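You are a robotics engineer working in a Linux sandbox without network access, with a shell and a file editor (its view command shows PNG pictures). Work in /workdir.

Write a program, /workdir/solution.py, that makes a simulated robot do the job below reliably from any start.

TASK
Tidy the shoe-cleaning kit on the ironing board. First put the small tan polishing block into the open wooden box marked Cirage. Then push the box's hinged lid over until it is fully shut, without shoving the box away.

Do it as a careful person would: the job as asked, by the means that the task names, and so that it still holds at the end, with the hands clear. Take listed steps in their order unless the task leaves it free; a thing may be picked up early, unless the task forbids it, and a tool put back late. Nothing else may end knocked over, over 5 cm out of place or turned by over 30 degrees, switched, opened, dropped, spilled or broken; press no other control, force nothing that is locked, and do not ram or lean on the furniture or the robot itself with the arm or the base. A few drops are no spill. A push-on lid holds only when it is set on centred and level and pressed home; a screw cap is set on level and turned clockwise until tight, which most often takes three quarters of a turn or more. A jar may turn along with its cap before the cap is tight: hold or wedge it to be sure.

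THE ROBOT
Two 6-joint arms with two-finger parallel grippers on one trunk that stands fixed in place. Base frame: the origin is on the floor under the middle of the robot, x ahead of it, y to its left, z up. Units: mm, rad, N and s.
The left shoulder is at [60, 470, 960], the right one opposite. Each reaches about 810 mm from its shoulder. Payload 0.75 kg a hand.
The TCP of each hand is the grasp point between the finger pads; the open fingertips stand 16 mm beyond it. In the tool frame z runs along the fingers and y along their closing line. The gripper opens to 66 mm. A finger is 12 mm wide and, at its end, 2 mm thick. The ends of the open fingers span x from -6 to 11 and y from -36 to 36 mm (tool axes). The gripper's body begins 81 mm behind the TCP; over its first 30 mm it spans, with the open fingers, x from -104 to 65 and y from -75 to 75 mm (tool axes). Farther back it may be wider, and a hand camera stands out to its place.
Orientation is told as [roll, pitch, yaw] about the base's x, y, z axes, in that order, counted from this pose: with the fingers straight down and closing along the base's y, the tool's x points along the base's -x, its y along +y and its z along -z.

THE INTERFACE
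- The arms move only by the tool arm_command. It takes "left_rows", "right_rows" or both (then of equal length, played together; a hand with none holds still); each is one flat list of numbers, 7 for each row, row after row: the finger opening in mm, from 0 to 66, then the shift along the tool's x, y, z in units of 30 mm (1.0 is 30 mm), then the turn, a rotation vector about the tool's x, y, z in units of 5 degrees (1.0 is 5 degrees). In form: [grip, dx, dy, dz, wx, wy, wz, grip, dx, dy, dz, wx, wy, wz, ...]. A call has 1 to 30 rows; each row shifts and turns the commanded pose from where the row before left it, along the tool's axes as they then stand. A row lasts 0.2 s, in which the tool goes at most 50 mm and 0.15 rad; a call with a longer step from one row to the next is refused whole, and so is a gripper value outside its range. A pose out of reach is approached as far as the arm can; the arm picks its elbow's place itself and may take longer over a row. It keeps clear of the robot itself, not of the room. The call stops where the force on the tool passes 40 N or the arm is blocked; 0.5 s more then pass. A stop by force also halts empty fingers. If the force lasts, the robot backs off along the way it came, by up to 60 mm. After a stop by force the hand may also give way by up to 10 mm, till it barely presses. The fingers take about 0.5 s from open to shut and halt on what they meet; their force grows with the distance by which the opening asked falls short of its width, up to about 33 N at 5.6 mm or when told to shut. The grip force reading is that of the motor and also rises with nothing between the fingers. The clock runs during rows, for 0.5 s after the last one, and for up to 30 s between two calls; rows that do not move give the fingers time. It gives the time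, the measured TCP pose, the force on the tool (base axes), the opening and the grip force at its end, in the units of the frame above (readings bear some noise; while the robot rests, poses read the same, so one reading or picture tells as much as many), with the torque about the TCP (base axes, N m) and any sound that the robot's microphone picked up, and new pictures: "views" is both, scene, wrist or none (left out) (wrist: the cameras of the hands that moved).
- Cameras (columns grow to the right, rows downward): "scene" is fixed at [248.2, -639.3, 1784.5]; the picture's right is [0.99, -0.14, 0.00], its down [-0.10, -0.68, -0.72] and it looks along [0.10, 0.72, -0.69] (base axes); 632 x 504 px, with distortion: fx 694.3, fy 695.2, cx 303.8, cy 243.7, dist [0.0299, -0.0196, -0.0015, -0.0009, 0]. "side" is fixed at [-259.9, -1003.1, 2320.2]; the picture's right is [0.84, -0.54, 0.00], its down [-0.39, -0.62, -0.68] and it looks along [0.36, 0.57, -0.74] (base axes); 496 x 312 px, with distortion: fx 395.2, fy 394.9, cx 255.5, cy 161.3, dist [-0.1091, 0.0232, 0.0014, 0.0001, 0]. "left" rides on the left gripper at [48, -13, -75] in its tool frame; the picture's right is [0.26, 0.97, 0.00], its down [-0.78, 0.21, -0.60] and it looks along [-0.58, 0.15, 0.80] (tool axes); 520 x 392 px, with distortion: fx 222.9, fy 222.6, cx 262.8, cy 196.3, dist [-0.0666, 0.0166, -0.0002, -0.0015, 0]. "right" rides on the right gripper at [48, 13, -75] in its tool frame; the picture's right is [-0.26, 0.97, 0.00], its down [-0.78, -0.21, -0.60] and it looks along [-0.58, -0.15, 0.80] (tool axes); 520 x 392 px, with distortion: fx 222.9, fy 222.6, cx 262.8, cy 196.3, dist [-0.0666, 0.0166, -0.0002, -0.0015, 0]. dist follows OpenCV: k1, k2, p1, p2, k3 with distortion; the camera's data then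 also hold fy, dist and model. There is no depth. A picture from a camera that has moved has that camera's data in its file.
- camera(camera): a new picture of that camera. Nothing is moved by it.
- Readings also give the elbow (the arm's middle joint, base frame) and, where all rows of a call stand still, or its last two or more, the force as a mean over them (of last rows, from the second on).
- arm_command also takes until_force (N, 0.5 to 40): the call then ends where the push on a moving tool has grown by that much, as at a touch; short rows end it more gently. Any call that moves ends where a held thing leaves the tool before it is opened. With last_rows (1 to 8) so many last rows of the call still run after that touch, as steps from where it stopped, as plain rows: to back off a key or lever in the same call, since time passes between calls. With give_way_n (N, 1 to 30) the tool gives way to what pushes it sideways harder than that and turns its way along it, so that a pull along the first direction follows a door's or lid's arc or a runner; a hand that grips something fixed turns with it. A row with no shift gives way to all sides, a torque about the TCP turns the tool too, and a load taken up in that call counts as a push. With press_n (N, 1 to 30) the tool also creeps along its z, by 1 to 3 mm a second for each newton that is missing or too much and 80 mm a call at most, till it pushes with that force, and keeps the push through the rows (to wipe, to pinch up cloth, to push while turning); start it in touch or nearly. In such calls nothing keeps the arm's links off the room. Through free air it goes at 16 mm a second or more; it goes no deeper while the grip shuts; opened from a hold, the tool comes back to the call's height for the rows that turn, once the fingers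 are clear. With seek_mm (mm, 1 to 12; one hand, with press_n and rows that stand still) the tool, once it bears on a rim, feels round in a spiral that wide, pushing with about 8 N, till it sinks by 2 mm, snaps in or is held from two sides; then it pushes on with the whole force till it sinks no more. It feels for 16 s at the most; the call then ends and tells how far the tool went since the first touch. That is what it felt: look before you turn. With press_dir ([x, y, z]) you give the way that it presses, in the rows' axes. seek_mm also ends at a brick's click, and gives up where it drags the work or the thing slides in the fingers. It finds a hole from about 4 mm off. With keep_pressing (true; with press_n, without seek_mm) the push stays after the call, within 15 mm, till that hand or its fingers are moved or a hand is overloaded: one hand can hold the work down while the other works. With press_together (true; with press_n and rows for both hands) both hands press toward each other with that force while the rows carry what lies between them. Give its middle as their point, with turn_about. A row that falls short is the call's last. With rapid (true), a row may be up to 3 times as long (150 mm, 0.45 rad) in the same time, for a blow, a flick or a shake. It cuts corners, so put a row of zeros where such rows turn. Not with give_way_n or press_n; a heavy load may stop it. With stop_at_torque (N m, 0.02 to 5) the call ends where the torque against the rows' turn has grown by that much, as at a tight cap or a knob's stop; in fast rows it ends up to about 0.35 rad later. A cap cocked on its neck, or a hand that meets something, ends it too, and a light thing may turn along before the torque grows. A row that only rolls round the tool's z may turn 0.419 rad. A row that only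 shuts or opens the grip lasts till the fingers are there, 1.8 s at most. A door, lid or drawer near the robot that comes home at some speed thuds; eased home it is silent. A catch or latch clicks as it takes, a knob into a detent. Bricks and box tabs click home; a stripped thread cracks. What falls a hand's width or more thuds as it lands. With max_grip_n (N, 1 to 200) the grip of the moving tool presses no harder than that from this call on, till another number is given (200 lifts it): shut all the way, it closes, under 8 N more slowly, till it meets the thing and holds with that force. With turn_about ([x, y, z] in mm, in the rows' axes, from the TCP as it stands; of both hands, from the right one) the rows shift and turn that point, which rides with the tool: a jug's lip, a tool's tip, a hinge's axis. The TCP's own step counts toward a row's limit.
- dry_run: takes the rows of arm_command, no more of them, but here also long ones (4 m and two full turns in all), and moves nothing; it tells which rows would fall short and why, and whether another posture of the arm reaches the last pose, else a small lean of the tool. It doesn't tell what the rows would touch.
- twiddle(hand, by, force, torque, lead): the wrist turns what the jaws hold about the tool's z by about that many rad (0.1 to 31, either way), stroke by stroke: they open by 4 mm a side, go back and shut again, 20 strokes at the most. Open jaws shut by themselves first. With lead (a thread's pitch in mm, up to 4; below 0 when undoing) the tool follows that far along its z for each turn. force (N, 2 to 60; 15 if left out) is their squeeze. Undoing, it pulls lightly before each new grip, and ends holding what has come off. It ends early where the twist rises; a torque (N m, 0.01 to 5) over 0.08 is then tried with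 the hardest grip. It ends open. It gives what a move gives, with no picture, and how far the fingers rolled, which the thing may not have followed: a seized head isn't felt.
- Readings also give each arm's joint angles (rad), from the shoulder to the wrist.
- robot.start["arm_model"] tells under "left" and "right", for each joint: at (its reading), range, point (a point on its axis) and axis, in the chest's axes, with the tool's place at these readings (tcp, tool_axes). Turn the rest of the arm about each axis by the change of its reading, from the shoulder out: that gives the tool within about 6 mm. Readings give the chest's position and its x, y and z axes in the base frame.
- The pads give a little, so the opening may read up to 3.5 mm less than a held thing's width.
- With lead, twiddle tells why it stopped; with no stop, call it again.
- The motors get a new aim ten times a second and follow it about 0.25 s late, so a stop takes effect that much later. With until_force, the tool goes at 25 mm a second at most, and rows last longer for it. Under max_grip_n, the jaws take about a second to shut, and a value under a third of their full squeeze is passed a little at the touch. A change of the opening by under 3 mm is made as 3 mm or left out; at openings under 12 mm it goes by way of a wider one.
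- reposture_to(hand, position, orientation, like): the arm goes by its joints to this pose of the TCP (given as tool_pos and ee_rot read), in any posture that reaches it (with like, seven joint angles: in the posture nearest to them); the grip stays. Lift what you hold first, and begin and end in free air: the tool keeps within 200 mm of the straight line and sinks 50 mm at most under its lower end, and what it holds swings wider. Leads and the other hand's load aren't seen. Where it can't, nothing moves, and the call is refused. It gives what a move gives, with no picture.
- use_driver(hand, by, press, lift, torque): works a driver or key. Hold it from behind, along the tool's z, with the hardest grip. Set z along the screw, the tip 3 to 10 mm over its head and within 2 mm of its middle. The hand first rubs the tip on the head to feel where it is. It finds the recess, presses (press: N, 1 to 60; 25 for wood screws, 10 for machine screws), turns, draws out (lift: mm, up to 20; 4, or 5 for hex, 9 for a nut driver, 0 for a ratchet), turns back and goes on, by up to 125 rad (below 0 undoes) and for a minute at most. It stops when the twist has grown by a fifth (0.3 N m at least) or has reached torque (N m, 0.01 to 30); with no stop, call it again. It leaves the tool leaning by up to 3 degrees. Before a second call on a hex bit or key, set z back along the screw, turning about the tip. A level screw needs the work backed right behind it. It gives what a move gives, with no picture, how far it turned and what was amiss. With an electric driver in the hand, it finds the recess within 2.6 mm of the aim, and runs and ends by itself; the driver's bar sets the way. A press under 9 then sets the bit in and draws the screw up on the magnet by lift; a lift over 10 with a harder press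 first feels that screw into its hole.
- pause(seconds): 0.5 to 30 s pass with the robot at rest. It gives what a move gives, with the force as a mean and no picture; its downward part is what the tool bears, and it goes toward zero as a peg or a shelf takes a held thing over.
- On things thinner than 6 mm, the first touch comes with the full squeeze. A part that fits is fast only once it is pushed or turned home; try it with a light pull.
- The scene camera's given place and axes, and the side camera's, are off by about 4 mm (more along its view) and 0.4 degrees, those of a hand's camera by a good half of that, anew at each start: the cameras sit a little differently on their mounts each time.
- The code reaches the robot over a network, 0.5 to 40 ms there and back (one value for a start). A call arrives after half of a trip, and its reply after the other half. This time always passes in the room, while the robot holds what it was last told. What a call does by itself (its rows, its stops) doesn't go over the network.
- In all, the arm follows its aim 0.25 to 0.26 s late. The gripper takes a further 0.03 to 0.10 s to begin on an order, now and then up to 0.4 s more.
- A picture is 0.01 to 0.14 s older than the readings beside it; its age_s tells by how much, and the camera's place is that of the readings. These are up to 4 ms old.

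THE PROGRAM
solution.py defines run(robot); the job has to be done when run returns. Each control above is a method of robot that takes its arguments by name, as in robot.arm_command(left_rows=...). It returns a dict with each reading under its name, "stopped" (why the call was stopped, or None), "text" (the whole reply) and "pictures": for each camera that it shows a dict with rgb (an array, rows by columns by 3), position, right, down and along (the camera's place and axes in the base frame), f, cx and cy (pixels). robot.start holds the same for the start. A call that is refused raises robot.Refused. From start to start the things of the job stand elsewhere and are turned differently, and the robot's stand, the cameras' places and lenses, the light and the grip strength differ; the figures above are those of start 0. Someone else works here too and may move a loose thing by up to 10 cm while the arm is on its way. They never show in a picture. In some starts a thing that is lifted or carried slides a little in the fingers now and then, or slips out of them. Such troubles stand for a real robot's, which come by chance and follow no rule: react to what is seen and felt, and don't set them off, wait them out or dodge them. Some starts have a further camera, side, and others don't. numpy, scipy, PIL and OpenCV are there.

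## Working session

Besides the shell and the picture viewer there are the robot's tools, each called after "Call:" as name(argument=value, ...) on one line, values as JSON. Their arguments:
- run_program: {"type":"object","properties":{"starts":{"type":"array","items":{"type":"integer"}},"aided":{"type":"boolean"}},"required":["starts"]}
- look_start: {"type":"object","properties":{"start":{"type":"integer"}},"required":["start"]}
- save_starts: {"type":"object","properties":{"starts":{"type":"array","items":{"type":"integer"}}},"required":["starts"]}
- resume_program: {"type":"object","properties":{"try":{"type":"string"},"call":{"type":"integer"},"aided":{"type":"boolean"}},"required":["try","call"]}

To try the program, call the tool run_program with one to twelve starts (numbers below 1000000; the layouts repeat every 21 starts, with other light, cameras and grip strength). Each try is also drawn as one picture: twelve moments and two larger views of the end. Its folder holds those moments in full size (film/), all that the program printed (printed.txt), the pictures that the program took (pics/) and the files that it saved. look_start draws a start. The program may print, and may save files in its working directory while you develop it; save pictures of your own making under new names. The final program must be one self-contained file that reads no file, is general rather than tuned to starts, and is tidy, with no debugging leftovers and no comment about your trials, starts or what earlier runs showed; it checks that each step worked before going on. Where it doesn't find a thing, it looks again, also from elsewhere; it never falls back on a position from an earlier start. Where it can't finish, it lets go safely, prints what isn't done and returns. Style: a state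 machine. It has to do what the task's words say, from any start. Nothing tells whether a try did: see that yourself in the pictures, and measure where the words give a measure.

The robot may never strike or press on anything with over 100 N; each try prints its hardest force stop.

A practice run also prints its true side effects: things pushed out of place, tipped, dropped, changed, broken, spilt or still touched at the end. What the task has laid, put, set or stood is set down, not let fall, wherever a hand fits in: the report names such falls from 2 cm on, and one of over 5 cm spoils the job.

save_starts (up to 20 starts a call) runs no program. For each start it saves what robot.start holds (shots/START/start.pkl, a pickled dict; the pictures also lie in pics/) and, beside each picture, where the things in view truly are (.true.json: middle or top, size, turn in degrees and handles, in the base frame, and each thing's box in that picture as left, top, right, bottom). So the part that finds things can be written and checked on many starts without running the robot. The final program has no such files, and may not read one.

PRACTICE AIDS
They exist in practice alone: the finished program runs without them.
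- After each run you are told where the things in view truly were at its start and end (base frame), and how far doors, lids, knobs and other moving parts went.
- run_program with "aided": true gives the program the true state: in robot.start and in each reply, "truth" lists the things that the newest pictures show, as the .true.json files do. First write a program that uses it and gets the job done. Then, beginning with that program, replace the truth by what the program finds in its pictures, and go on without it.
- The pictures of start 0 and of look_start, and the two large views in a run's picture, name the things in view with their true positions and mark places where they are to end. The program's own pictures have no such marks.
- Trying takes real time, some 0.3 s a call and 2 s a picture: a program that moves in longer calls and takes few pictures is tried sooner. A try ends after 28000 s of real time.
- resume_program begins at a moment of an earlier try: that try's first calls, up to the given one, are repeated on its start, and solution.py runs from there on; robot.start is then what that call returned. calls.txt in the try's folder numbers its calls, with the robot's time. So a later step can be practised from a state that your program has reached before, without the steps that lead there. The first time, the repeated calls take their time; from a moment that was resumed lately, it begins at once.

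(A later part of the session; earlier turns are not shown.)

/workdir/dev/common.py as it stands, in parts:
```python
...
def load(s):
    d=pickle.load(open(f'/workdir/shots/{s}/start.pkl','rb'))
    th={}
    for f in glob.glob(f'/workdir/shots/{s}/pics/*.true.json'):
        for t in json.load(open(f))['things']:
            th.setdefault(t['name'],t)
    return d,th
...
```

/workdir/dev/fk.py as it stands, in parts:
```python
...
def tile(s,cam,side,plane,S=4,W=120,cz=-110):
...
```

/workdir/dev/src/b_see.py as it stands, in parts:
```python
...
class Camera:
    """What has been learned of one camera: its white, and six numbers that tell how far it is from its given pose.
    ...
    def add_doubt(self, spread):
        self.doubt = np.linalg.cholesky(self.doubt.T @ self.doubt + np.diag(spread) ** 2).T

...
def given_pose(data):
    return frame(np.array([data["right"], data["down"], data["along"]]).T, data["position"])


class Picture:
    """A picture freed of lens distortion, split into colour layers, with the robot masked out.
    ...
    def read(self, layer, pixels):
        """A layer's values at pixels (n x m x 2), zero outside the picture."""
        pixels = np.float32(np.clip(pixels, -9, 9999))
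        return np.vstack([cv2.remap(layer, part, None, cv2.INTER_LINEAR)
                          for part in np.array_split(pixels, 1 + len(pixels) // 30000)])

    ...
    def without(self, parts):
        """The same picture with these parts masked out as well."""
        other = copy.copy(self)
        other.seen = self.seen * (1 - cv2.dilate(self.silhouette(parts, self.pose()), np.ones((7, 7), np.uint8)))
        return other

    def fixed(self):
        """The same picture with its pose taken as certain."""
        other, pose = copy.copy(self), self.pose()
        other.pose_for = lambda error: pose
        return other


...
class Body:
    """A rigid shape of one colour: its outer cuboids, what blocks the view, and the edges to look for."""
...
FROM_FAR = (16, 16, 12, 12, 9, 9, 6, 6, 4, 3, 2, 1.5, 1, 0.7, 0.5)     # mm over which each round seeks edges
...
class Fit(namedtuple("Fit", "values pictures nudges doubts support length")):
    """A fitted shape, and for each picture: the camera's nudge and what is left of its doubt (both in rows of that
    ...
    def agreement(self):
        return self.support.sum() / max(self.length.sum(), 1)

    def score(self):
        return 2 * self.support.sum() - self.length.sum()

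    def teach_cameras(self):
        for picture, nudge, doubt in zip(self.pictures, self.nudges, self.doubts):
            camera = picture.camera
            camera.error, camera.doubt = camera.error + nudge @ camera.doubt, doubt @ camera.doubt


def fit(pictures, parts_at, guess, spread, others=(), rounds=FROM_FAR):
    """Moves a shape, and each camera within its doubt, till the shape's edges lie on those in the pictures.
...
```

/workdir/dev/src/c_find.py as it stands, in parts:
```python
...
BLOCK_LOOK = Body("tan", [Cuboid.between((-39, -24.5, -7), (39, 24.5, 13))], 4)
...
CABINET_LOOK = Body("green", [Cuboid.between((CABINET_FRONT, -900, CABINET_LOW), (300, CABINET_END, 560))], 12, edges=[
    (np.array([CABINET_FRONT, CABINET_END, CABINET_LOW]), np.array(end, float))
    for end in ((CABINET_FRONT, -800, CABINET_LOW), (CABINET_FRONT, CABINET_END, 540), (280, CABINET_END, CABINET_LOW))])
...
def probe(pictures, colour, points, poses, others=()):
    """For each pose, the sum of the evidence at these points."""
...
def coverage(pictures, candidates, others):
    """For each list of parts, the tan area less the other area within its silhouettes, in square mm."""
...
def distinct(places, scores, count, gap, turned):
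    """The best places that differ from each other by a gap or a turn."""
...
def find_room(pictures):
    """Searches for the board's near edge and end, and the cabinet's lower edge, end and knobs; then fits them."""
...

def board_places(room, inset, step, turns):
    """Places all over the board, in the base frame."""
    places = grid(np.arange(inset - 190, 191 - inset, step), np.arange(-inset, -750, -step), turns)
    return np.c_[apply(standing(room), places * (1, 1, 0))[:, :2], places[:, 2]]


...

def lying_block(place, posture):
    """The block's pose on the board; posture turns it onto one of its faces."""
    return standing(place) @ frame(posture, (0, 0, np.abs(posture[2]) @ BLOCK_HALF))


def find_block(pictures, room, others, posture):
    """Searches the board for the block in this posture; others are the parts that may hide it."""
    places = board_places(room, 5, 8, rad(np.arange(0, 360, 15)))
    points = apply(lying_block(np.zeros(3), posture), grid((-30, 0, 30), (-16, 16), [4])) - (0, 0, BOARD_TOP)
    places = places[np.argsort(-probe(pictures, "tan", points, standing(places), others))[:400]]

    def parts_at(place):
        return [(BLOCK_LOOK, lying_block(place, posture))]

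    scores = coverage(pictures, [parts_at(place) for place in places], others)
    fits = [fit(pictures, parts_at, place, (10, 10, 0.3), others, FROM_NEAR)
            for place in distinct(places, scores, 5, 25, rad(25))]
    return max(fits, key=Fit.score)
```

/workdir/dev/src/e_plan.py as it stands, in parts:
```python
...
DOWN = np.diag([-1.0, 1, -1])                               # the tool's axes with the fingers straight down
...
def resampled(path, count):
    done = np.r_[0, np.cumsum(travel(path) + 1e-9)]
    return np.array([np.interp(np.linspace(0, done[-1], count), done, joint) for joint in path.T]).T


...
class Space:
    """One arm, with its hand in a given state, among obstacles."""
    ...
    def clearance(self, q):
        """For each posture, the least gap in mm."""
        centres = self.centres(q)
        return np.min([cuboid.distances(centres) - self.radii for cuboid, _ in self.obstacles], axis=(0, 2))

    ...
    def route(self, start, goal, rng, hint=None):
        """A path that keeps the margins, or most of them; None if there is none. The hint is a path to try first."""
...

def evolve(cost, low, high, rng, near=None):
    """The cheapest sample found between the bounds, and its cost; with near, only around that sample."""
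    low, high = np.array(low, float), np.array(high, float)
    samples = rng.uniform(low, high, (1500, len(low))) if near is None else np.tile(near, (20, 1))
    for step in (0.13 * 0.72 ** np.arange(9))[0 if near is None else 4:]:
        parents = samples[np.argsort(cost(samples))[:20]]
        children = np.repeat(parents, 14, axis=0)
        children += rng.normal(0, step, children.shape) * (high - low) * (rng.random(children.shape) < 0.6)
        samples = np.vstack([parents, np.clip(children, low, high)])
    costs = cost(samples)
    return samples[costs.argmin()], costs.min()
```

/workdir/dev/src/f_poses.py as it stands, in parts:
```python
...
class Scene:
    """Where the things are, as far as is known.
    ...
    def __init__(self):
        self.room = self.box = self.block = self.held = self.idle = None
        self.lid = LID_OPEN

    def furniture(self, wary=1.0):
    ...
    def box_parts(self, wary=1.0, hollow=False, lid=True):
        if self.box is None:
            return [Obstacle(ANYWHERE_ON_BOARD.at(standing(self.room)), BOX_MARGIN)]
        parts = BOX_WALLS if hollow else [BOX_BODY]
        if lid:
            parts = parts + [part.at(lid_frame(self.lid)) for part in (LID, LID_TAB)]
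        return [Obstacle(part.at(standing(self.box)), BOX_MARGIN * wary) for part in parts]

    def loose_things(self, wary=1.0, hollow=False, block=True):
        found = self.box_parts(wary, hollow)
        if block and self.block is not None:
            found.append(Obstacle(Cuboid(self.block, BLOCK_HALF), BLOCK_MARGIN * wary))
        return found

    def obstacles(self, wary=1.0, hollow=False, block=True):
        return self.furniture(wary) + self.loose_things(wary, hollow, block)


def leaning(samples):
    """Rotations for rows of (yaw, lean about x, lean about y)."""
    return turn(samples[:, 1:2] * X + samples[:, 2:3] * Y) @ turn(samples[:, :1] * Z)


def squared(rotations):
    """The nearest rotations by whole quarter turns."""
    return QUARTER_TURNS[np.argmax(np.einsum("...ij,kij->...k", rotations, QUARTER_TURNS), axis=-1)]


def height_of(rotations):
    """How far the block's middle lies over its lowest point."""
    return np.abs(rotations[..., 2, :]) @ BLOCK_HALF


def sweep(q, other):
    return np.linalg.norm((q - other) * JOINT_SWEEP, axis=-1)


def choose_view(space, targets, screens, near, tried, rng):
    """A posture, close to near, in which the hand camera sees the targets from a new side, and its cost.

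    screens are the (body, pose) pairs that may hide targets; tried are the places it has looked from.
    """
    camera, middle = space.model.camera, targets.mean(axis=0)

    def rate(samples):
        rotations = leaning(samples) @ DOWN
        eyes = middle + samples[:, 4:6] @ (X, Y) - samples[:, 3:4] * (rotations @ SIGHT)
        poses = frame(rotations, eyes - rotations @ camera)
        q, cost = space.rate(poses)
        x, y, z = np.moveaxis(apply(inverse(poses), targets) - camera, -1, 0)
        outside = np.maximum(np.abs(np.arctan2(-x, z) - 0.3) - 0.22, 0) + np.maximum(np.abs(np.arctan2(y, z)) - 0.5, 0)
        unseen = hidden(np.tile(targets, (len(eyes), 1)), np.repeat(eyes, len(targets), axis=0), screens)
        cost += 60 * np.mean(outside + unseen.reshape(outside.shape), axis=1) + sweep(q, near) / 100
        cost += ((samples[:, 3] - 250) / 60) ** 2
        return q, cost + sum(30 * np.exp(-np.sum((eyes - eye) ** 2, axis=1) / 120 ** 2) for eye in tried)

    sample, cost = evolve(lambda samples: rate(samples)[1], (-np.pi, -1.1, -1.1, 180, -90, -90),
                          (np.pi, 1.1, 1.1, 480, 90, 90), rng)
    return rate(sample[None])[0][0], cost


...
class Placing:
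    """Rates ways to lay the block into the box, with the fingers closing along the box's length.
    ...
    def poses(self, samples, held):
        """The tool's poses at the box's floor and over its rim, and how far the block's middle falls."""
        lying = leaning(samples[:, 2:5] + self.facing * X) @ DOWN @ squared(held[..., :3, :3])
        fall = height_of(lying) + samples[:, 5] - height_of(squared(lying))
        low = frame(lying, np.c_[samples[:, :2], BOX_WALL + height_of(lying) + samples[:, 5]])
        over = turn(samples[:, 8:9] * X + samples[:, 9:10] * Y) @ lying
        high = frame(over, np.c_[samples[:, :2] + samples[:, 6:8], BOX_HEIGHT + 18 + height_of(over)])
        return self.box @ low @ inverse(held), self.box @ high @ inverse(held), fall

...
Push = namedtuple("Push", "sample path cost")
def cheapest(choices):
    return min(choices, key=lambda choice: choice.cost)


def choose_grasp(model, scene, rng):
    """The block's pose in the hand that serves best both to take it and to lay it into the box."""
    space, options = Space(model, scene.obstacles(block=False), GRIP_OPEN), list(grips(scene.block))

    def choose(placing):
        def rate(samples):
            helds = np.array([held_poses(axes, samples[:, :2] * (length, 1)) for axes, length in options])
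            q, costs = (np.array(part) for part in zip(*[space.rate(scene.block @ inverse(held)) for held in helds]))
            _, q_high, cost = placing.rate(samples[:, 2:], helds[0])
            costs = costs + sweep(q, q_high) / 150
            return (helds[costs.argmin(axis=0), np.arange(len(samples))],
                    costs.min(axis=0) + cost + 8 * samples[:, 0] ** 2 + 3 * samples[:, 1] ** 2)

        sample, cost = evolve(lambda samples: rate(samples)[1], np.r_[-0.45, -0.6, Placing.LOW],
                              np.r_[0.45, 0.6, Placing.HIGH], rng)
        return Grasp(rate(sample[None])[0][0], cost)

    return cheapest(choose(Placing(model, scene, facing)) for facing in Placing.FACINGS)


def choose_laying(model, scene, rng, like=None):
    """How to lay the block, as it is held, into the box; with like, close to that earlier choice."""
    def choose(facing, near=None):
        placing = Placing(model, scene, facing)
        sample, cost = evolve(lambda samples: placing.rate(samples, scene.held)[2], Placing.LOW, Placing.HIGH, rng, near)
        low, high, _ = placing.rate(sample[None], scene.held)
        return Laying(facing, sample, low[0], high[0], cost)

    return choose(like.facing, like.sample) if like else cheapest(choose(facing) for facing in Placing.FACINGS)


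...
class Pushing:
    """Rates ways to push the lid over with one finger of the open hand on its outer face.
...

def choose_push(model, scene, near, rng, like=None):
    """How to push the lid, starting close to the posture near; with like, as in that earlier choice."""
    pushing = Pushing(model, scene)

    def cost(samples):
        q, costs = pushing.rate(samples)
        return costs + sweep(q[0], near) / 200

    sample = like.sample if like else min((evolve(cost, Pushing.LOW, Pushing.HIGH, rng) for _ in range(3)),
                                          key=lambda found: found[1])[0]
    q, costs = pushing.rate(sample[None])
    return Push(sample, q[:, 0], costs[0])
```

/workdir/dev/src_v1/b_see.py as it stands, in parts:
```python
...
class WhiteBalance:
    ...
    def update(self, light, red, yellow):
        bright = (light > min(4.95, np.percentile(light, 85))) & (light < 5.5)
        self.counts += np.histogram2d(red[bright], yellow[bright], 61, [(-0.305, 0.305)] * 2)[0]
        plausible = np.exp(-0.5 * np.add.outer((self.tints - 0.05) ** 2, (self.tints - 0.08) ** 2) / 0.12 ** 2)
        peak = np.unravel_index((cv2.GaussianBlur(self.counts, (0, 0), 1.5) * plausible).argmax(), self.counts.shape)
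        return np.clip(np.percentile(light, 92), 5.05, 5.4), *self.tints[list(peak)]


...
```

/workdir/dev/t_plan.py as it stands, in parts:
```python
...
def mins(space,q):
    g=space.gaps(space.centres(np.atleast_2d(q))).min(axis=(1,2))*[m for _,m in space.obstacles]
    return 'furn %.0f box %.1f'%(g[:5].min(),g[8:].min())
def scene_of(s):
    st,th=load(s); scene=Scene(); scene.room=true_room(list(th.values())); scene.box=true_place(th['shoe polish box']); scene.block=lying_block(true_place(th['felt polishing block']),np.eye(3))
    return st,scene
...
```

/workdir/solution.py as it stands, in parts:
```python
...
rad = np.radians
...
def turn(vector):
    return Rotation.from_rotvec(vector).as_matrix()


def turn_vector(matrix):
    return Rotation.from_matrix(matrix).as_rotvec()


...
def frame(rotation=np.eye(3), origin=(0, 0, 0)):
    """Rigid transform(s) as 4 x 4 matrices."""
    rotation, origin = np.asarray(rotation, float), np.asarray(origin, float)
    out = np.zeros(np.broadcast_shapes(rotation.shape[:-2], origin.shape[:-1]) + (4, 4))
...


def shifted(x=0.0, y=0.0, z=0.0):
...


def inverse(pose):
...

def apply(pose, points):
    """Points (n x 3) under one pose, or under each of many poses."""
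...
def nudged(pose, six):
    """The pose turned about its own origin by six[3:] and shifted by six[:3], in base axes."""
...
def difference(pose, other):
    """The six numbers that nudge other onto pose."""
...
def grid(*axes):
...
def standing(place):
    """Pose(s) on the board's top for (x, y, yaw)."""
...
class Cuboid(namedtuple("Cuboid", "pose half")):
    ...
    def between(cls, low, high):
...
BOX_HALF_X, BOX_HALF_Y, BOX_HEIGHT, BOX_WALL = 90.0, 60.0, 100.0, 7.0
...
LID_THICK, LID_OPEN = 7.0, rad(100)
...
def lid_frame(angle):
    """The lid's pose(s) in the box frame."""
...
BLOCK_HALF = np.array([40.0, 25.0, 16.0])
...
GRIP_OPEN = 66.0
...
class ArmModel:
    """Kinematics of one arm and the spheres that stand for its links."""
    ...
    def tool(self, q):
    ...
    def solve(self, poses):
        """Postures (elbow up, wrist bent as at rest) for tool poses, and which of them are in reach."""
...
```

```bash
cd /workdir/dev; cat > src/g_arm.py <<'E'


# ---------------------------------------------------------------------------- moving an arm

JOINT_DOUBT = np.array([12, 12, 12, 45, 35, 50]) / 1000     # how far a joint may truly be from its reading
JOINT_DRIFT = np.array([6, 6, 9, 13, 13, 13]) / 1000        # how much of that may change over a long move
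FRICTION = np.array([2, 12, 7, 2.5, 4, 3.5]) / 1000         # how far a turning joint trails its command
MOST_LAG = 0.012 + 3 * FRICTION


class Upset(Exception):
    """Something is not as planned."""


class Arm:
    """Moves one arm along paths of true postures; its camera's error is how far the joints are from their readings."""

    def __init__(self, robot, side):
        self.robot, self.side = robot, side
        self.model, self.camera = ArmModel(robot.start, side), Camera(JOINT_DOUBT)
        self._read(robot.start)
        self.aim, self.heading, self.grip = self.reading, np.zeros(6), GRIP_OPEN
        self.calibrated = False

    def _read(self, reply):
        self.reading = np.array(reply[f"{self.side}_joint angles"])[self.model.joints]
        self.opening = reply[f"{self.side}_grip_width"]

    def posture(self):
        return self.reading + self.camera.error

    def pose(self):
        return self.model.tool(self.posture())

    def spheres(self):
        return self.model.spheres(self.posture(), self.opening)

    def steps(self, path):
        """How far the hand moves (mm, its turning counted in) and turns (rad) in each step of a path."""
        poses = self.model.tool(path)
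        moves = inverse(poses[:-1]) @ poses[1:]
        turns = np.linalg.norm(turn_vector(moves[:, :3, :3]), axis=1)
        return np.linalg.norm(moves[:, :3, 3], axis=1) + 60 * turns, turns

    def distance(self, goal):
        return self.steps(np.array([self.posture(), goal]))[0][0]

    def set_grip(self, opening):
        self.grip = opening
        self._command(np.tile([opening, 0, 0, 0, 0, 0, 0], (4, 1)))

    def follow(self, path, paces, tolerance):
        """Goes along a finely divided path at these mm per row, then makes up for what it falls short."""
        self.camera.add_doubt(JOINT_DRIFT * np.clip(travel(path).sum() / 300, 0.25, 1))
        self._play(path, paces)
        for _ in range(2):
            if tolerance < self.distance(path[-1]) < 25:
                self._play(np.linspace(self.posture(), path[-1], 8), 6)
        if self.distance(path[-1]) > 12 + tolerance:
            raise Upset("the arm falls short of its aim")

    def _play(self, path, paces):
        """Shifts the command as the path shifts, and further by the friction where a joint turns back."""
        headings = [self.heading]
        for step in np.diff(path, axis=0):
            headings.append(np.clip(headings[-1] + step / 0.002, -1, 1))
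        lag = np.clip(self.aim - self.reading, -MOST_LAG, MOST_LAG)
        aims = self.reading + lag + path - path[0] + FRICTION * (np.array(headings) - self.heading)
        aims[0] = self.aim
        lengths, turns = self.steps(aims)
        clock = np.r_[0, np.cumsum(np.maximum(lengths / paces, turns / 0.11) + 1e-6)]
        ticks = np.linspace(0, clock[-1], int(clock[-1]) + 2)
        poses = self.model.tool(np.array([np.interp(ticks, clock, joint) for joint in aims.T]).T)
        moves = inverse(poses[:-1]) @ poses[1:]
        rows = np.c_[np.full(len(moves), self.grip), moves[:, :3, 3] / 30, turn_vector(moves[:, :3, :3]) / rad(5)]
        self._command(np.vstack([rows, [self.grip, 0, 0, 0, 0, 0, 0]]))
        self.aim, self.heading = aims[-1], headings[-1]

    def _command(self, rows):
        for first in range(0, len(rows), 30):
            reply = self.robot.arm_command(**{f"{self.side}_rows": np.float64(rows[first:first + 30]).ravel().tolist()})
            self._read(reply)
            if reply["stopped"]:
                self.aim, self.heading = self.reading, np.zeros(6)
                raise Upset(f"the arm stopped: {reply['stopped']}")
E
cat > src/h_watch.py <<'E'


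# ---------------------------------------------------------------------------- keeping watch

FIXED_DOUBT = np.array([2.5, 2.5, 2.5, 0.003, 0.003, 0.003])    # how far a fixed camera may be from its given pose
WHOLE_BLOCK = Body("tan", [Cuboid(frame(), BLOCK_HALF + 2)], 8)
CONVINCING, SURE = 0.55, 0.75                                   # shares of an outline that find their edge


def moved_by(pose, other):
    change = difference(pose, other)
    return np.linalg.norm(change[:3]) + 90 * np.linalg.norm(change[3:])


class Watch:
    """Keeps the scene, and what is known of the cameras' errors, up to date."""

    def __init__(self, robot, arms):
        self.robot, self.arms, self.scene = robot, {arm.side: arm for arm in arms}, Scene()
        self.cameras = {name: Camera(FIXED_DOUBT) for name in robot.start["pictures"] if name not in self.arms}
        self.first_pictures = [self._picture(name, data) for name, data in robot.start["pictures"].items()]
        self.pictures = []

    def _picture(self, name, data):
        given = given_pose(data)
        if name in self.cameras:
            self.cameras[name].add_doubt(0.1 * FIXED_DOUBT)
            spheres = np.vstack([arm.spheres() for arm in self.arms.values()]) + (0, 0, 0, 12)
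            return Picture(data, self.cameras[name], lambda error: nudged(given, error), spheres)
        arm = self.arms[name]
        reading, mount = arm.reading, inverse(arm.model.tool(arm.reading)) @ given
        return Picture(data, arm.camera, lambda error: arm.model.tool(reading + error) @ mount,
                       arm.spheres()[:FINGER_SPHERES] + (0, 0, 0, 3))

    def first_look(self):
        self.scene.room = find_room(self.first_pictures).values
        pictures = [picture for picture in self.first_pictures if picture.camera in self.cameras.values()]
        self._follow_box(pictures, [LID_OPEN])
        self._follow_block(pictures)

    def check_room(self):
        self.scene.room = find_room(self.first_pictures + self.pictures).values

    def look(self, arm, lids=None):
        """Looks with the arm's camera and the fixed ones; lids are the angles at which the lid may now be."""
        scene = self.scene
        self.pictures = pictures = [self._picture(name, self.robot.camera(camera=name)["pictures"][name])
                                    for name in [arm.side, *self.cameras]]
        if scene.held is not None:
            self._follow_held(pictures[0], arm.pose())
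            pictures = [picture.without([(WHOLE_BLOCK, arm.pose() @ scene.held)]) for picture in pictures]
        self._follow_box(pictures, lids or [scene.lid])
        if scene.held is None and not scene.stowed:
            self._follow_block(pictures)

    def _screens(self, box=True, block=True):
        """The parts that may hide others."""
        scene = self.scene
        parts = [(CABINET_LOOK, standing(scene.room))]
        if box and scene.box is not None:
            parts += box_parts(scene.box, scene.lid)
        if block and scene.block is not None:
            parts += [(BLOCK_LOOK, scene.block)]
        return parts

    def _follow_box(self, pictures, lids):
        scene, others, found = self.scene, self._screens(box=False), []
        if scene.box is not None:
            spread = (4, 4, 0.02, 0.04 if len(lids) == 1 else 0.2)
            found = [max((fit_box(pictures, scene.box, lid, spread, others) for lid in lids), key=Fit.score)]
            if found[0].least_agreement() < SURE:
                places = scene.box + grid(*[np.arange(-120, 121, 10)] * 2, rad(np.arange(-40, 41, 8)))
                other = find_box(pictures, places, found[0].values[3], others)
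                if other.score() > found[0].score() + 0.05 * found[0].length.sum():
                    found = [other]
        if not found or found[0].agreement() < CONVINCING:
            found += [find_box(pictures, board_places(scene.room, 40, 14, 10), lid, others) for lid in lids]
        self.box_fit = best = max(found, key=Fit.score)
        if best.agreement() >= CONVINCING:
            best.teach_cameras()
            scene.box, scene.lid = best.values[:3], best.values[3]

    def _follow_block(self, pictures):
        scene, others = self.scene, self._screens(block=False)
        if scene.block is not None:
            block = scene.block
            self.block_fit = best = fit(pictures, lambda values: [(BLOCK_LOOK, slid(block, values))], np.zeros(3), (5, 5, 0.08), others)
            if best.length.sum() < 8:
                return
            if best.least_agreement() >= CONVINCING:
                best.teach_cameras()
                scene.block = slid(block, best.values)
                return
        scene.block = None
        self.block_fit = best = find_block(pictures, scene.room, others, np.eye(3))
        if best.agreement() >= SURE and best.length.sum() > 12:
            scene.block = lying_block(best.values, np.eye(3))

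    def _follow_held(self, picture, tool):
        held = self.scene.held
        self.block_fit = best = fit([picture.fixed()], lambda values: [(BLOCK_LOOK, tool @ nudged(held, values))], np.zeros(6),
                   (5, 1, 5, 0.015, 0.12, 0.015), self._screens(), FROM_FAR[4:])
        if best.agreement() >= CONVINCING:
            self.scene.held = nudged(held, best.values)
E
cat > src/i_job.py <<'E'


# ---------------------------------------------------------------------------- the job

LID_SHUT = rad(3.5)
FEASIBLE = 120          # the highest cost of a choice that is still carried out
MOST_VISITS = 8


class Job:
    """The state machine: each state is a method that returns the next one."""

    def __init__(self, robot):
        self.robot, self.rng = robot, np.random.default_rng(0)
        self.arms = [Arm(robot, side) for side in ("left", "right")]
        self.watch = Watch(robot, self.arms)
        self.scene = self.watch.scene
        self.arm = self.grasp = self.laying = self.push = None
        self.viewpoints = []

    def run(self):
        state, visits = self.find_things, Counter()
        while state:
            visits[state] += 1
            if visits[state] > MOST_VISITS and state != self.take_stock:
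                print("Not done.")
                return
            try:
                print("STATE", state.__name__)
                state = state()
            except (Upset, self.robot.Refused) as upset:
                print(f"{state.__name__}: {upset}")
                state = self.take_stock

    # ---- states

    def find_things(self):
        self.watch.first_look()
        return self.choose_hand

    def take_stock(self):
        scene = self.scene
        if scene.held is not None and not self.holds_block():
            scene.held = None
        self.watch.look(self.arm)
        if scene.held is not None:
            return self.carry_block
        if not scene.stowed:
            return self.choose_hand
        return self.reach_lid if scene.lid > LID_SHUT else self.withdraw

    def choose_hand(self):
        choices = []
        for arm in self.arms_in_reach():
            self.scene.idle = self.space_of_other(arm)
            choices.append((choose_grasp(arm.model, self.scene, self.rng), arm))
        self.grasp, arm = min(choices, key=lambda choice: choice[0].cost + 15 * (choice[1] is not self.arm))
        print("grasp", arm.side, [round(c[0].cost) for c in choices])
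        self.use(arm)
        return self.reach_block if arm.calibrated else self.survey

    def survey(self):
        scene = self.scene
        targets = np.vstack([apply(scene.block, grid((-35, 35), (-20, 20), [20])),
                             apply(standing(scene.box), grid((-90, 90), (-60, 60), [BOX_HEIGHT + 1]))])
        self.view(targets, self.grasp_posture(60), wary=6)
        self.watch.check_room()
        self.arm.calibrated = True
        return self.choose_hand

    def reach_block(self):
        self.travel(lambda: self.grasp_posture(48), wary=3, tolerance=8)
        return self.take_block

    def take_block(self):
        scene, arm = self.scene, self.arm
        self.travel(lambda: self.grasp_posture(0), tolerance=3.5)
        arm.set_grip(GRIP_SHUT)
        scene.held, scene.block = centred(inverse(arm.pose()) @ scene.block), None
        if not self.holds_block():
            arm.set_grip(GRIP_OPEN)
            raise Upset("the fingers missed the block")
        above = arm.model.solve((shifted(z=30) @ arm.pose())[None])[0][0]
        self.travel(lambda: above, tolerance=10)
        return self.carry_block

    def carry_block(self):
        self.laying = choose_laying(self.arm.model, self.scene, self.rng)
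        print("laying", self.laying.cost, self.laying.sample)
        self.travel(lambda: self.laying_now().high, wary=2, tolerance=6)
        return self.lower_block

    def lower_block(self):
        self.travel(lambda: self.laying_now().low, hollow=True, stride=40, tolerance=3.5)
        return self.release_block

    def release_block(self):
        scene, arm = self.scene, self.arm
        arm.set_grip(GRIP_RELEASE)
        scene.held, scene.stowed = None, True
        self.travel(lambda: self.laying.high, hollow=True, tolerance=10)
        arm.set_grip(GRIP_OPEN)
        return self.reach_lid

    def reach_lid(self):
        self.push = choose_push(self.arm.model, self.scene, self.arm.posture(), self.rng)
        print("push", self.push.cost, self.push.sample)
        self.travel(lambda: self.push_now().path[0], wary=2, tolerance=5)
        return self.push_lid

    def push_lid(self):
        arm = self.arm
        path = np.vstack([arm.posture(), self.push_now().path[1:]])
        arm.follow(resampled(path, 100), 10, 10)
        self.watch.look(arm, lids=list(rad([0, 25, 50, 75, 100])))
        return self.check_lid

    def check_lid(self):
        scene = self.scene
        self.view(apply(standing(scene.box), grid((-90, 90), (-60, 60), [BOX_HEIGHT + 10])), self.arm.posture(), wary=4)
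        return self.reach_lid if scene.lid > LID_SHUT else self.withdraw

    def withdraw(self):
        print("Done.")

    # ---- helpers

    def arms_in_reach(self):
        return [arm for arm in self.arms if np.linalg.norm(self.scene.box[:2] - arm.model.shoulder[:2]) < 800]

    def space_of_other(self, arm):
        other, = (one for one in self.arms if one is not arm)
        spheres = other.spheres()
        spheres = spheres[spheres[:, 2] > other.pose()[2, 3] - 30]
        return Cuboid.between((spheres[:, :3] - spheres[:, 3:]).min(axis=0), (spheres[:, :3] + spheres[:, 3:]).max(axis=0))

    def use(self, arm):
        self.arm = arm
        self.scene.idle = self.space_of_other(arm)

    def holds_block(self):
        width = 2 * np.abs(squared(self.scene.held[:3, :3])[1]) @ BLOCK_HALF
        return width - 6 < self.arm.opening < width + 4

    def grasp_posture(self, short):
        return self.arm.model.solve((self.scene.block @ inverse(self.grasp.held) @ shifted(z=-short))[None])[0][0]

    def laying_now(self):
        self.laying = choose_laying(self.arm.model, self.scene, self.rng, self.laying)
        return self.laying

    def push_now(self):
        self.push = choose_push(self.arm.model, self.scene, self.arm.posture(), self.rng, self.push)
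        return self.push

    def view(self, targets, near, wary):
        space = Space(self.arm.model, self.scene.obstacles(wary), self.arm.opening, self.scene.held)
        goal, cost = choose_view(space, targets, box_parts(self.scene.box, self.scene.lid), near, [], self.rng)
        self.travel(lambda: goal, wary, tolerance=40)

    def travel(self, goal_now, wary=1.0, hollow=False, stride=80, tolerance=5):
        """Goes leg by leg to goal_now(), which is asked anew after the look that follows each leg."""
        scene, arm, rest, arrivals = self.scene, self.arm, None, 0
        for _ in range(16):
            goal = goal_now()
            if arm.distance(goal) < tolerance * (1 + 0.5 * max(arrivals - 1, 0)):
                return
            space = Space(arm.model, scene.obstacles(wary, hollow), arm.opening, scene.held)
            path = space.route(arm.posture(), goal, self.rng, rest)
            if path is None:
                raise Upset("there is no clear way")
            path = resampled(path, 4 + int(travel(path).sum() / 3))
            nearness = Space(arm.model, scene.loose_things(), arm.opening, scene.held).clearance(path[1:])
            legs = np.cumsum(arm.steps(path)[0] / np.maximum(1.5 * nearness, stride))
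            count = 1 + np.searchsorted(legs, legs[-1] / np.ceil(legs[-1] / 1.2) - 1e-6)
            paces = np.clip(0.8 * space.clearance(path[1:count + 1]), 8, 34 if scene.held is None else 24)
            arm.follow(path[:count + 1], paces, max(0.5 * tolerance, 0.2 * nearness[count - 1]))
            rest, arrivals = path[count:], arrivals + (count == len(legs))
            rest = rest if len(rest) > 1 else None
            self.look()
        raise Upset("the hand does not get there")

    def look(self):
        """Looks, and tells if the block is lost or a thing has been moved."""
        scene = self.scene
        if scene.held is not None and not self.holds_block():
            raise Upset("the block has left the fingers")
        before = copy.copy(scene)
        self.watch.look(self.arm)
        if moved_by(standing(scene.box), standing(before.box)) > 20:
            raise Upset("the box has been moved")
        if before.block is not None and (scene.block is None or moved_by(scene.block, before.block) > 25):
            raise Upset("the block has been moved")


def centred(held):
    """The block's pose in the hand once the jaws have squared it up between them."""
    across = held[:3, :3] @ squared(held[:3, :3])[1]
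    return frame(turn(np.cross(across, Y)) @ held[:3, :3], held[:3, 3] * (X + Z))


def run(robot):
    Job(robot).run()
E
python - <<'E'
p='/workdir/dev/src/c_find.py'; s=open(p).read()
a=s.index('def board_places'); b=s.index('def lying_block')
s=s[:a]+'''def board_places(room, inset, step, degrees):
    """Places all over the board, in the base frame."""
    places = grid(np.arange(inset - 190, 191 - inset, step), np.arange(-inset, -750, -step), rad(np.arange(0, 360, degrees)))
    return np.c_[apply(standing(room), places * (1, 1, 0))[:, :2], places[:, 2]]


def fit_box(pictures, place, lid, spread, others):
    return fit(pictures, lambda values: box_parts(values[:3], values[3]), np.r_[place, lid], spread, others)


def find_box(pictures, places, lid, others):
    """Searches these places for the box with its lid at about this angle."""
    points = np.vstack([grid((-75, 0, 75), (-48, 48), (15, 88)),
                        apply(lid_frame(lid), grid((-75, 0, 75), (-108, -60), [4]))])
    places = places[np.argsort(-probe(pictures, "tan", points, standing(places), others))[:600]]
    scores = coverage(pictures, [box_parts(place, lid) for place in places], others)
    return max((fit_box(pictures, place, lid, (15, 15, 0.2, 0.05), others)
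                for place in distinct(places, scores, 5, 30, rad(25))), key=Fit.score)


def slid(pose, values):
    """The pose after a shift and a turn (x, y, yaw) on the level."""
    return nudged(pose, np.r_[values[:2], 0, 0, 0, values[2]])


'''+s[b:]
s=s.replace("board_places(room, 5, 8, rad(np.arange(0, 360, 15)))","board_places(room, 5, 8, 15)")
open(p,'w').write(s)
p='/workdir/dev/src/b_see.py'; s=open(p).read()
s=s.replace('''    def score(self):''','''    def least_agreement(self):
        """The agreement in the worst of the pictures that show enough of the shape."""
        return np.min((self.support + 6) / (self.length + 6))

    def score(self):''')
open(p,'w').write(s)
p='/workdir/dev/src/f_poses.py'; s=open(p).read()
s=s.replace("        self.lid = LID_OPEN\n","        self.lid, self.stowed = LID_OPEN, False\n")
open(p,'w').write(s)
E
cat > harness.py <<'E'


# ======== development harness (not part of the final program)
import pickle, time as _time
np.set_printoptions(precision=1, suppress=True, linewidth=200)
_LOG = []; _S = dict(state='', truth={}, pics={}, t=0, F=None, calls=0, sounds=[])
class _Spy:
    def __init__(s, robot):
        s.r = robot; s.start = robot.start; s.Refused = robot.Refused; s._note(robot.start)
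    def _note(s, d):
        for t in d.get('truth') or []: _S['truth'][t['name']] = t
        _S['pics'].update(d.get('pictures') or {})
        if 't' in d: _S['t'] = d['t']
        _S['calls'] += 1
    def camera(s, **kw):
        d = s.r.camera(**kw); s._note(d); return d
    def arm_command(s, **kw):
        d = s.r.arm_command(**kw); s._note(d); side = [k for k in kw if k.endswith('_rows')][0][:-5]
        _S['F'] = np.array(d[side + '_force'])
        _S.setdefault('moves', []).append((kw, {k: v for k, v in d.items() if k not in ('pictures', 'truth')}))
        if d.get('heard') or d['stopped']: print('   !! call', _S['calls'] - 1, 'heard', d.get('heard'), 'stopped', d['stopped'])
        return d
def _wrap(a, p=2 * np.pi): return (a + p / 2) % p - p / 2
def _report(w, arm, before):
    sc = w.scene; tr = _S['truth']; out = f"   L{len(_LOG)} c{_S['calls'] - 1} t{_S['t']:.0f}"
    f = lambda x: '/'.join(f'{s:.0f}:{l:.0f}' for s, l in zip(x.support, x.length))
    if getattr(w, 'box_fit', None): out += f' box[{f(w.box_fit)}] lid {np.degrees(sc.lid):.0f}'
    if getattr(w, 'block_fit', None): out += f' blk[{f(w.block_fit)}]'
    b, k, l = (tr.get(n) for n in ('shoe polish box', 'felt polishing block', 'shoe polish box lid'))
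    if b and sc.box is not None:
        tb = np.array([b['centre'][0], b['centre'][1], rad(b['yaw'])])
        out += f" eB {np.r_[sc.box[:2] - tb[:2], np.degrees(_wrap(sc.box[2] - tb[2]))]}" + (f" tl {l['now']:.0f}" if l else '')
        est = sc.block if sc.held is None else arm.pose() @ sc.held
        if k and est is not None:
            out += f" eK {apply(inverse(standing(sc.box)), [est[:3, 3]])[0] - apply(inverse(standing(tb)), [k['centre']])[0]} tilt {np.degrees(np.arccos(np.abs(est[2, :3]).max())):.0f}/{k.get('tilt')}"
    if sc.held is not None: out += f" held {sc.held[:3, 3]} w {arm.opening}"
    if arm: out += f" d {moved_by(arm.pose(), arm.model.tool(arm.reading + before['errors'][arm.side][0])):.1f} F {np.linalg.norm(_S['F']) if _S['F'] is not None else 0:.0f}"
    print(out)
    _LOG.append(dict(before=before, after=_snap(w), side=arm and arm.side, pics=dict(_S['pics']), truth=dict(tr), call=_S['calls'] - 1, state=_S['state']))
    _S['pics'] = {}; w.box_fit = w.block_fit = None
def _snap(w):
    cams = {**w.cameras, **{s: a.camera for s, a in w.arms.items()}}
    return dict(scene={k: v for k, v in vars(w.scene).items() if k != 'idle'}, errors={n: (c.error.copy(), c.doubt.copy(), c.tint_counts.astype(np.float32)) for n, c in cams.items()},
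                arms={s: (a.reading.copy(), a.opening) for s, a in w.arms.items()})
def _spy_on(name):
    inner = getattr(Watch, name)
    def outer(w, *a, **kw):
        before = _snap(w); r = inner(w, *a, **kw); _report(w, a[0] if a else None, before); return r
    setattr(Watch, name, outer)
_spy_on('look'); _spy_on('first_look')
_follow = Arm.follow
def _spy_follow(arm, path, *a, **kw):
    n = _S['calls']
    try: return _follow(arm, path, *a, **kw)
    finally: print(f"     go {arm.steps(path)[0].sum():.0f} mm, {_S['calls'] - n} calls, short {arm.distance(path[-1]):.1f}")
Arm.follow = _spy_follow
_run = run
def run(robot):
    t0 = _time.process_time()
    try: _run(_Spy(robot))
    finally:
        print('cpu %.0f s, sim %.0f s, looks %d' % (_time.process_time() - t0, _S['t'], len(_LOG)))
        pickle.dump(dict(start={k: v for k, v in robot.start.items()}, looks=_LOG, moves=_S.get('moves')), open('log.pkl', 'wb'))
E
cat > build.py <<'E'
import glob,sys
def source(files=None):
    return ''.join(open(f).read() for f in sorted(glob.glob('/workdir/dev/src/*.py')) if files is None or f.split('/')[-1][0] in files)
if __name__=='__main__':
    s=source()
    if 'dev' in sys.argv: s+=open('/workdir/dev/harness.py').read()
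    compile(s,'solution.py','exec')
    open('/workdir/solution.py','w').write(s)
E
python build.py dev; cat > fake.py <<'E'
# dry test of the control flow: a fake robot that follows its commands exactly and returns the start pictures
import sys; sys.path.insert(0,'/workdir'); from common import load
exec(open('/workdir/solution.py').read())
st,th=load(int(sys.argv[1]))
class R:
    start=st
    class Refused(Exception): pass
    def __init__(s): s.m={k:ArmModel(st,k) for k in('left','right')}; s.p={k:m.tool(m.rest) for k,m in s.m.items()}; s.n=0
    def camera(s,camera):
        s.n+=1
        if s.n>4: raise SystemExit
        return {'pictures':{camera:st['pictures'][camera]}}
    def arm_command(s,**kw):
        (k,rows),=kw.items(); k=k[:-5]; rows=np.array(rows).reshape(-1,7)
        assert np.linalg.norm(rows[:,1:4],axis=1).max()*30<50 and np.linalg.norm(rows[:,4:],axis=1).max()*rad(5)<.15
        for r in rows: s.p[k]=s.p[k]@frame(turn(r[4:]*rad(5)),r[1:4]*30)
        q=s.m[k].solve(s.p[k][None])[0][0]; d=dict(st); d['pictures']={}; d[k+'_joint angles']=np.insert(q,2,0); d['stopped']=None; print(len(rows),'rows'); return d
run(R())
E
OMP_NUM_THREADS=1 python fake.py 0; rm -f log.pkl
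```

```text
STATE find_things
   L0 c0 t0 box[155:194/46:61] lid 100 blk[43:46/13:14]
STATE choose_hand
grasp right [671, 51]
STATE survey
17 rows
     go 323 mm, 1 calls, short 4.4
   L1 c4 t0 box[7:14/149:187/30:38] lid 100 blk[0:0/15:17/0:0] d 12.3 F 1
7 rows
     go 198 mm, 1 calls, short 0.1
cpu 8 s, sim 0 s, looks 2
```

```bash
cd /workdir/dev; cat > t_g.py <<'E'
exec(open('t_plan.py').read().split("if __name__")[0])
for s,side in ((0,'right'),(14,'right'),(20,'left'),(13,'right')):
    st,scene=scene_of(s); m=ArmModel(st,side)
    G=[choose_grasp(m,scene,rng) for k in range(5)]
    scene.held=cheapest(G).held; scene.block=None
    Ls=[choose_laying(m,scene,rng) for k in range(5)]; L=cheapest(Ls); pl=Placing(m,scene,L.facing)
    print(s,[round(g.cost) for g in G],[round(g.cost) for g in Ls],L.sample,'fall',pl.poses(L.sample[None],scene.held)[2],mins(pl.space,L.low),mins(pl.space,np.linspace(L.low,L.high,20)),L.low)
E
OMP_NUM_THREADS=1 python t_g.py
```

```text
0 [23, 19, 13, 34, 45] [16, 8, 21, 9, 11] [-0.96 -3.77 -0.58  0.6  -0.6   7.29 21.37  0.48 -0.01 -0.32] fall [11.09] furn 94 box 5.4 furn 49 box 5.4 [ 0.7   0.75  0.84  0.31  1.16 -1.04]
14 [15, 17, 16, 17, 15] [10, 10, 10, 12, 11] [ 0.95  0.37  0.22  0.27  0.1   1.05 -6.27 -3.75  0.22  0.1 ] fall [12.58] furn 125 box 9.7 furn 89 box 9.7 [ 0.86  0.9   0.63 -0.18  1.29 -2.51]
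20 [67, 21, 27, 35, 22] [59, 63, 47, 70, 60] [20.92 -5.01  0.6   0.6   0.6   6.81 14.11 24.43  0.33  0.53] fall [10.34] furn 88 box 1.2 furn 70 box 1.2 [ 0.77  0.93  0.46  0.28  1.51 -1.24]
13 [18, 19, 19, 16, 23] [20, 13, 16, 15, 13] [  0.98   9.25  -0.6    0.6   -0.59   8.51  34.59 -20.52  -0.01  -0.33] fall [11.85] furn 131 box 2.9 furn 52 box 2.9 [ 0.89  0.77  0.83 -0.07  1.07 -0.14]
```

```bash
cd /workdir/dev; python - <<'E'
p='src/e_plan.py'; s=open(p).read()
a=s.index('def evolve')
s=s[:a]+'''def evolve(cost, low, high, rng, near=None, size=70, rounds=60):
    """The cheapest sample that differential evolution finds between the bounds, and its cost.

    With near, it searches only around that sample.
    """
    low, high = np.array(low, float), np.array(high, float)
    samples = rng.uniform(low, high, (20 * size, len(low)))
    if near is not None:
        samples, rounds = np.vstack([near, near + 0.05 * (samples[:size] - near)]), rounds // 4
    costs = cost(samples)
    samples, costs = samples[np.argsort(costs)[:size]], np.sort(costs)[:size]
    for _ in range(rounds):
        leaders = samples[rng.choice(np.argsort(costs)[:size // 5], size)]
        steps = leaders - samples + samples[rng.permutation(size)] - samples[rng.permutation(size)]
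        steps *= rng.uniform(0.4, 0.9, (size, 1)) * (rng.random(steps.shape) < 0.85)
        trials = np.clip(samples + steps, (samples + low) / 2, (samples + high) / 2)
        trial_costs = cost(trials)
        better = trial_costs < costs
        samples[better], costs[better] = trials[better], trial_costs[better]
    return samples[costs.argmin()], costs.min()
'''
open(p,'w').write(s)
p='src/f_poses.py'; s=open(p).read()
s=s.replace('''        lying = leaning(samples[:, 2:5] + self.facing * X) @ DOWN @ squared(held[..., :3, :3])
        fall = height_of(lying) + samples[:, 5] - height_of(squared(lying))''','''        posture = DOWN @ squared(held[..., :3, :3])
        lying = leaning(samples[:, 2:5] + self.facing * X) @ posture
        fall = height_of(lying) + samples[:, 5] - height_of(posture)''')
open(p,'w').write(s)
E
sed -i 's/    G=\[choose/    t=time.time(); G=[choose/; s/,L.low)$/,"%.1f"%((time.time()-t)\/5))/' t_g.py; OMP_NUM_THREADS=1 python t_g.py
```

```text
0 [16, 17, 18, 16, 18] [15, 11, 11, 11, 11] [ 31.56   3.14  -0.43  -0.21  -0.28   1.06 -28.51 -11.07  -0.22  -0.09] fall [11.5] furn 120 box 7.3 furn 71 box 5.6 4.6
14 [14, 14, 14, 14, 14] [10, 10, 10, 10, 10] [-24.45   0.82   0.17  -0.02   0.28   1.11  10.73  -5.13   0.16   0.05] fall [8.45] furn 127 box 7.9 furn 77 box 7.7 4.2
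20 [36, 44, 50, 20, 49] [47, 45, 13, 13, 13] [-34.77   1.22   0.41  -0.19   0.42   2.34  31.19  -5.21  -0.11   0.02] fall [12.1] furn 137 box 6.5 furn 76 box 3.0 3.8
13 [16, 15, 15, 16, 15] [11, 11, 11, 11, 11] [ 30.53   2.17  -0.27  -0.1   -0.36   1.14 -19.03  -6.39   0.11  -0.03] fall [9.1] furn 141 box 7.0 furn 90 box 5.5 4.3
```

```bash
cd /workdir/dev; python - <<'E'
p='src/f_poses.py'; s=open(p).read()
s=s.replace('''    return min(choices, key=lambda choice: choice.cost)
''','''    return min(choices, key=lambda choice: choice.cost)


def persist(search, good_enough):
    """Repeats a search, which may get caught in a poor choice, while its result is within reach but dear."""
    best = search()
    for _ in range(3):
        if good_enough < best.cost < 1000:
            best = cheapest([best, search()])
    return best
''')
s=s.replace('''    return cheapest(choose(Placing(model, scene, facing)) for facing in Placing.FACINGS)''','''    return persist(lambda: cheapest(choose(Placing(model, scene, facing)) for facing in Placing.FACINGS), 24)''')
s=s.replace('''    return choose(like.facing, like.sample) if like else cheapest(choose(facing) for facing in Placing.FACINGS)''','''    if like:
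        return choose(like.facing, like.sample)
    return persist(lambda: cheapest(choose(facing) for facing in Placing.FACINGS), 18)''')
a=s.index('def choose_push')
s=s[:a]+'''def choose_push(model, scene, near, rng, like=None):
    """How to push the lid, starting close to the posture near; with like, as in that earlier choice."""
    pushing = Pushing(model, scene)

    def rate(samples):
        q, costs = pushing.rate(samples)
        return q, costs + sweep(q[0], near) / 200

    def choose():
        sample = like.sample if like else evolve(lambda samples: rate(samples)[1], Pushing.LOW, Pushing.HIGH, rng)[0]
        q, costs = rate(sample[None])
        return Push(sample, q[:, 0], costs[0])

    return choose() if like else persist(choose, 14)
'''
s=s.replace("(np.pi, 1.1, 1.1, 480, 90, 90), rng)","(np.pi, 1.1, 1.1, 480, 90, 90), rng, rounds=30)")
open(p,'w').write(s)
E
python build.py dev
```

```text
(no output)
```

Call:
run_program(starts=[2], aided=true)

```text
start 2: the program ran to its end; ended at 111 s after 137 calls; force stops 0; side effects: none; picture: runs/006_start2/film.png
truly, at the start (base frame, mm): felt polishing block middle [257.0, -235.0, 895.0], turned 42.0 degrees; shoe polish box middle [502.0, -188.0, 929.0], turned 148.0 degrees; shoe polish box lid middle [462.0, -253.0, 1039.0], turned to 100.3 degrees (shut 0.0, open 105.0); pegs drawer middle [538.0, -360.0, 1316.0], slid to 0.0 (shut 0.0, open 133.0); string drawer middle [538.0, -180.0, 1316.0], slid to 0.0 (shut 0.0, open 133.0); moulds drawer middle [538.0, -360.0, 1466.0], slid to 0.0 (shut 0.0, open 133.0); lids drawer middle [538.0, -540.0, 1316.0], slid to 0.0 (shut 0.0, open 133.0); soap drawer middle [538.0, -180.0, 1466.0], slid to 0.0 (shut 0.0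, open 133.0); back kitchen light switch middle [650.0, 310.0, 1193.0], turned to 22.0 degrees (shut -22.0, open 22.0); creased napkin middle [402.0, -445.0, 880.0], its own corners [[283.0, -318.0, 880.0], [272.0, -544.0, 883.0], [502.0, -559.0, 880.0], [515.0, -335.0, 881.0]], 100% lying open; corks drawer middle [538.0, 0.0, 1316.0], slid to 0.0 (shut 0.0, open 133.0)
truly, at the end (base frame, mm): shoe polish box middle [502.0, -188.0, 929.0], turned 148.0 degrees; shoe polish box lid middle [502.0, -187.0, 983.0], turned to -0.0 degrees (shut 0.0, open 105.0); creased napkin middle [402.0, -445.0, 880.0], its own corners [[283.0, -318.0, 880.0], [272.0, -544.0, 883.0], [502.0, -559.0, 880.0], [515.0, -335.0, 881.0]], 100% lying open; ironing board middle [397.0, -549.0, 439.0], turned -90.0 degrees; pegs drawer middle [538.0, -360.0, 1316.0], slid to 0.0 (shut 0.0, open 133.0); lids drawer middle [538.0, -540.0, 1316.0], slid to 0.0 (shut 0.0, open 133.0); napkin middle [398.0, -710.0, 881.0], its own corners [[289.0, -617.0, 880.0], [290.0, -622.0, 881.0], [296.0, -620.0, 882.0], [300.0, -617.0, 883.0]], 26% lying open; string drawer middle [538.0, -180.0, 1316.0], slid to 0.0 (shut 0.0, open 133.0); back kitchen light switch middle [650.0, 310.0, 1193.0], turned to 22.0 degrees (shut -22.0, open 22.0); moulds drawer middle [538.0, -360.0, 1466.0], slid to 0.0 (shut 0.0, open 133.0)
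truly, parts that move: shoe polish box lid turns from 0 (shut) to 105 (open) degrees: 100.3 at the start, -0 to 100.3 on the way, -0 at the end; pegs drawer slides from 0 (shut) to 133 (open) mm: 0 at the start, 0 to 0 on the way, 0 at the end; string drawer slides from 0 (shut) to 133 (open) mm: 0 at the start, 0 to 0 on the way, 0 at the end; moulds drawer slides from 0 (shut) to 133 (open) mm: 0 at the start, 0 to 0 on the way, 0 at the end; lids drawer slides from 0 (shut) to 133 (open) mm: 0 at the start, 0 to 0 on the way, 0 at the end; soap drawer slides from 0 (shut) to 133 (open) mm: 0 at the start, 0 to 0 on the way, 0 at the end; back kitchen light switch turns from -22 (shut) to 22 (open) degrees: 22 at the start, 22 to 22 on the way, 22 at the end; corks drawer slides from 0 (shut) to 133 (open) mm: 0 at the start, 0 to 0 on the way, 0 at the end
d [ 4.8  0.1 12.9] w 48.8 d 1.0 F 26
     go 39 mm, 2 calls, short 1.5
   L15 c66 t60 box[38:43/86:90/34:38] lid 101 blk[0:0] eB [ 5.2 -2.8  0.1] tl 100 eK [ 0.7  0.4 -2.2] tilt 22/24 held [ 4.8  0.1 12.9] w 48.8 d 2.0 F 19
     go 38 mm, 3 calls, short 4.0
   L16 c72 t64 box[26:33/87:92/35:38] lid 101 blk[0:0] eB [ 5.2 -2.6  0.4] tl 100 eK [ 0.1  0.6 -2.9] tilt 14/15 held [ 4.8  0.1 12.9] w 48.8 d 0.9 F 4
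     go 30 mm, 3 calls, short 1.2
   L17 c78 t68 box[0:0/85:89/34:38] lid 100 blk[0:0] eB [ 5.2 -2.9  0.9] tl 100 eK [ 0.6 -0.4 -2.8] tilt 11/11 held [ 4.8  0.1 12.9] w 48.8 d 0.0 F 28
STATE release_block
     go 79 mm, 2 calls, short 0.9
   L18 c84 t74 box[50:54/84:88/35:38] lid 101 eB [ 5.2 -2.6  0.4] tl 100 d 1.5 F 8
     go 78 mm, 1 calls, short 2.3
   L19 c88 t76 box[47:49/91:96/35:39] lid 101 eB [ 4.9 -2.9  0.6] tl 100 d 0.8 F 26
STATE reach_lid
push 5.9948540546217535 [-12.6  90.9  -1.6   1.4   0.2  -0.1   0.3]
     go 90 mm, 1 calls, short 1.0
   L20 c93 t81 box[88:116/96:117/32:36] lid 101 eB [ 5.3 -2.4  0.3] tl 100 d 1.9 F 17
     go 88 mm, 1 calls, short 1.3
   L21 c97 t83 box[153:197/118:143/29:31] lid 101 eB [ 5.8 -2.5  0.6] tl 100 d 1.4 F 22
     go 98 mm, 1 calls, short 2.4
   L22 c101 t86 box[69:73/133:160/30:34] lid 101 eB [ 6.1 -2.8  0.2] tl 100 d 0.5 F 15
     go 97 mm, 1 calls, short 3.4
   L23 c105 t88 box[107:115/142:173/29:30] lid 101 eB [ 6.1 -3.   0.2] tl 100 d 0.6 F 18
     go 101 mm, 1 calls, short 1.0
   L24 c109 t90 box[34:37/137:173/27:29] lid 101 eB [ 6.1 -3.5  0.1] tl 100 d 0.6 F 17
     go 93 mm, 1 calls, short 2.0
   L25 c113 t92 box[0:0/128:167/36:40] lid 100 eB [ 5.9 -3.8 -0.2] tl 100 d 0.0 F 6
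     go 107 mm, 1 calls, short 2.2
   L26 c117 t95 box[0:0/106:139/58:63] lid 101 eB [ 5.6 -3.7 -0.2] tl 100 d 0.0 F 6
     go 119 mm, 1 calls, short 2.7
   L27 c121 t97 box[21:22/117:149/64:69] lid 101 eB [ 5.7 -3.6 -0.1] tl 100 d 1.3 F 15
     go 92 mm, 1 calls, short 1.8
   L28 c125 t99 box[65:81/114:150/61:66] lid 101 eB [ 5.5 -3.5  0.3] tl 100 d 1.9 F 14
STATE push_lid
   !! call 126 heard thud stopped None
     go 153 mm, 1 calls, short 2.4
   L29 c129 t103 box[76:89/94:98/50:54] lid 1 eB [ 4.8 -3.2  0.4] tl -0 d 4.8 F 17
STATE check_lid
     go 141 mm, 1 calls, short 3.9
   L30 c133 t107 box[90:102/94:97/58:63] lid 1 eB [ 5.4 -3.6  0.9] tl -0 d 3.4 F 18
     go 201 mm, 1 calls, short 2.1
   L31 c137 t111 box[103:121/95:99/59:63] lid 0 eB [ 5.9 -3.8  1.2] tl -0 d 6.2 F 17
STATE withdraw
Done.
cpu 35 s, sim 111 s, looks 32
```

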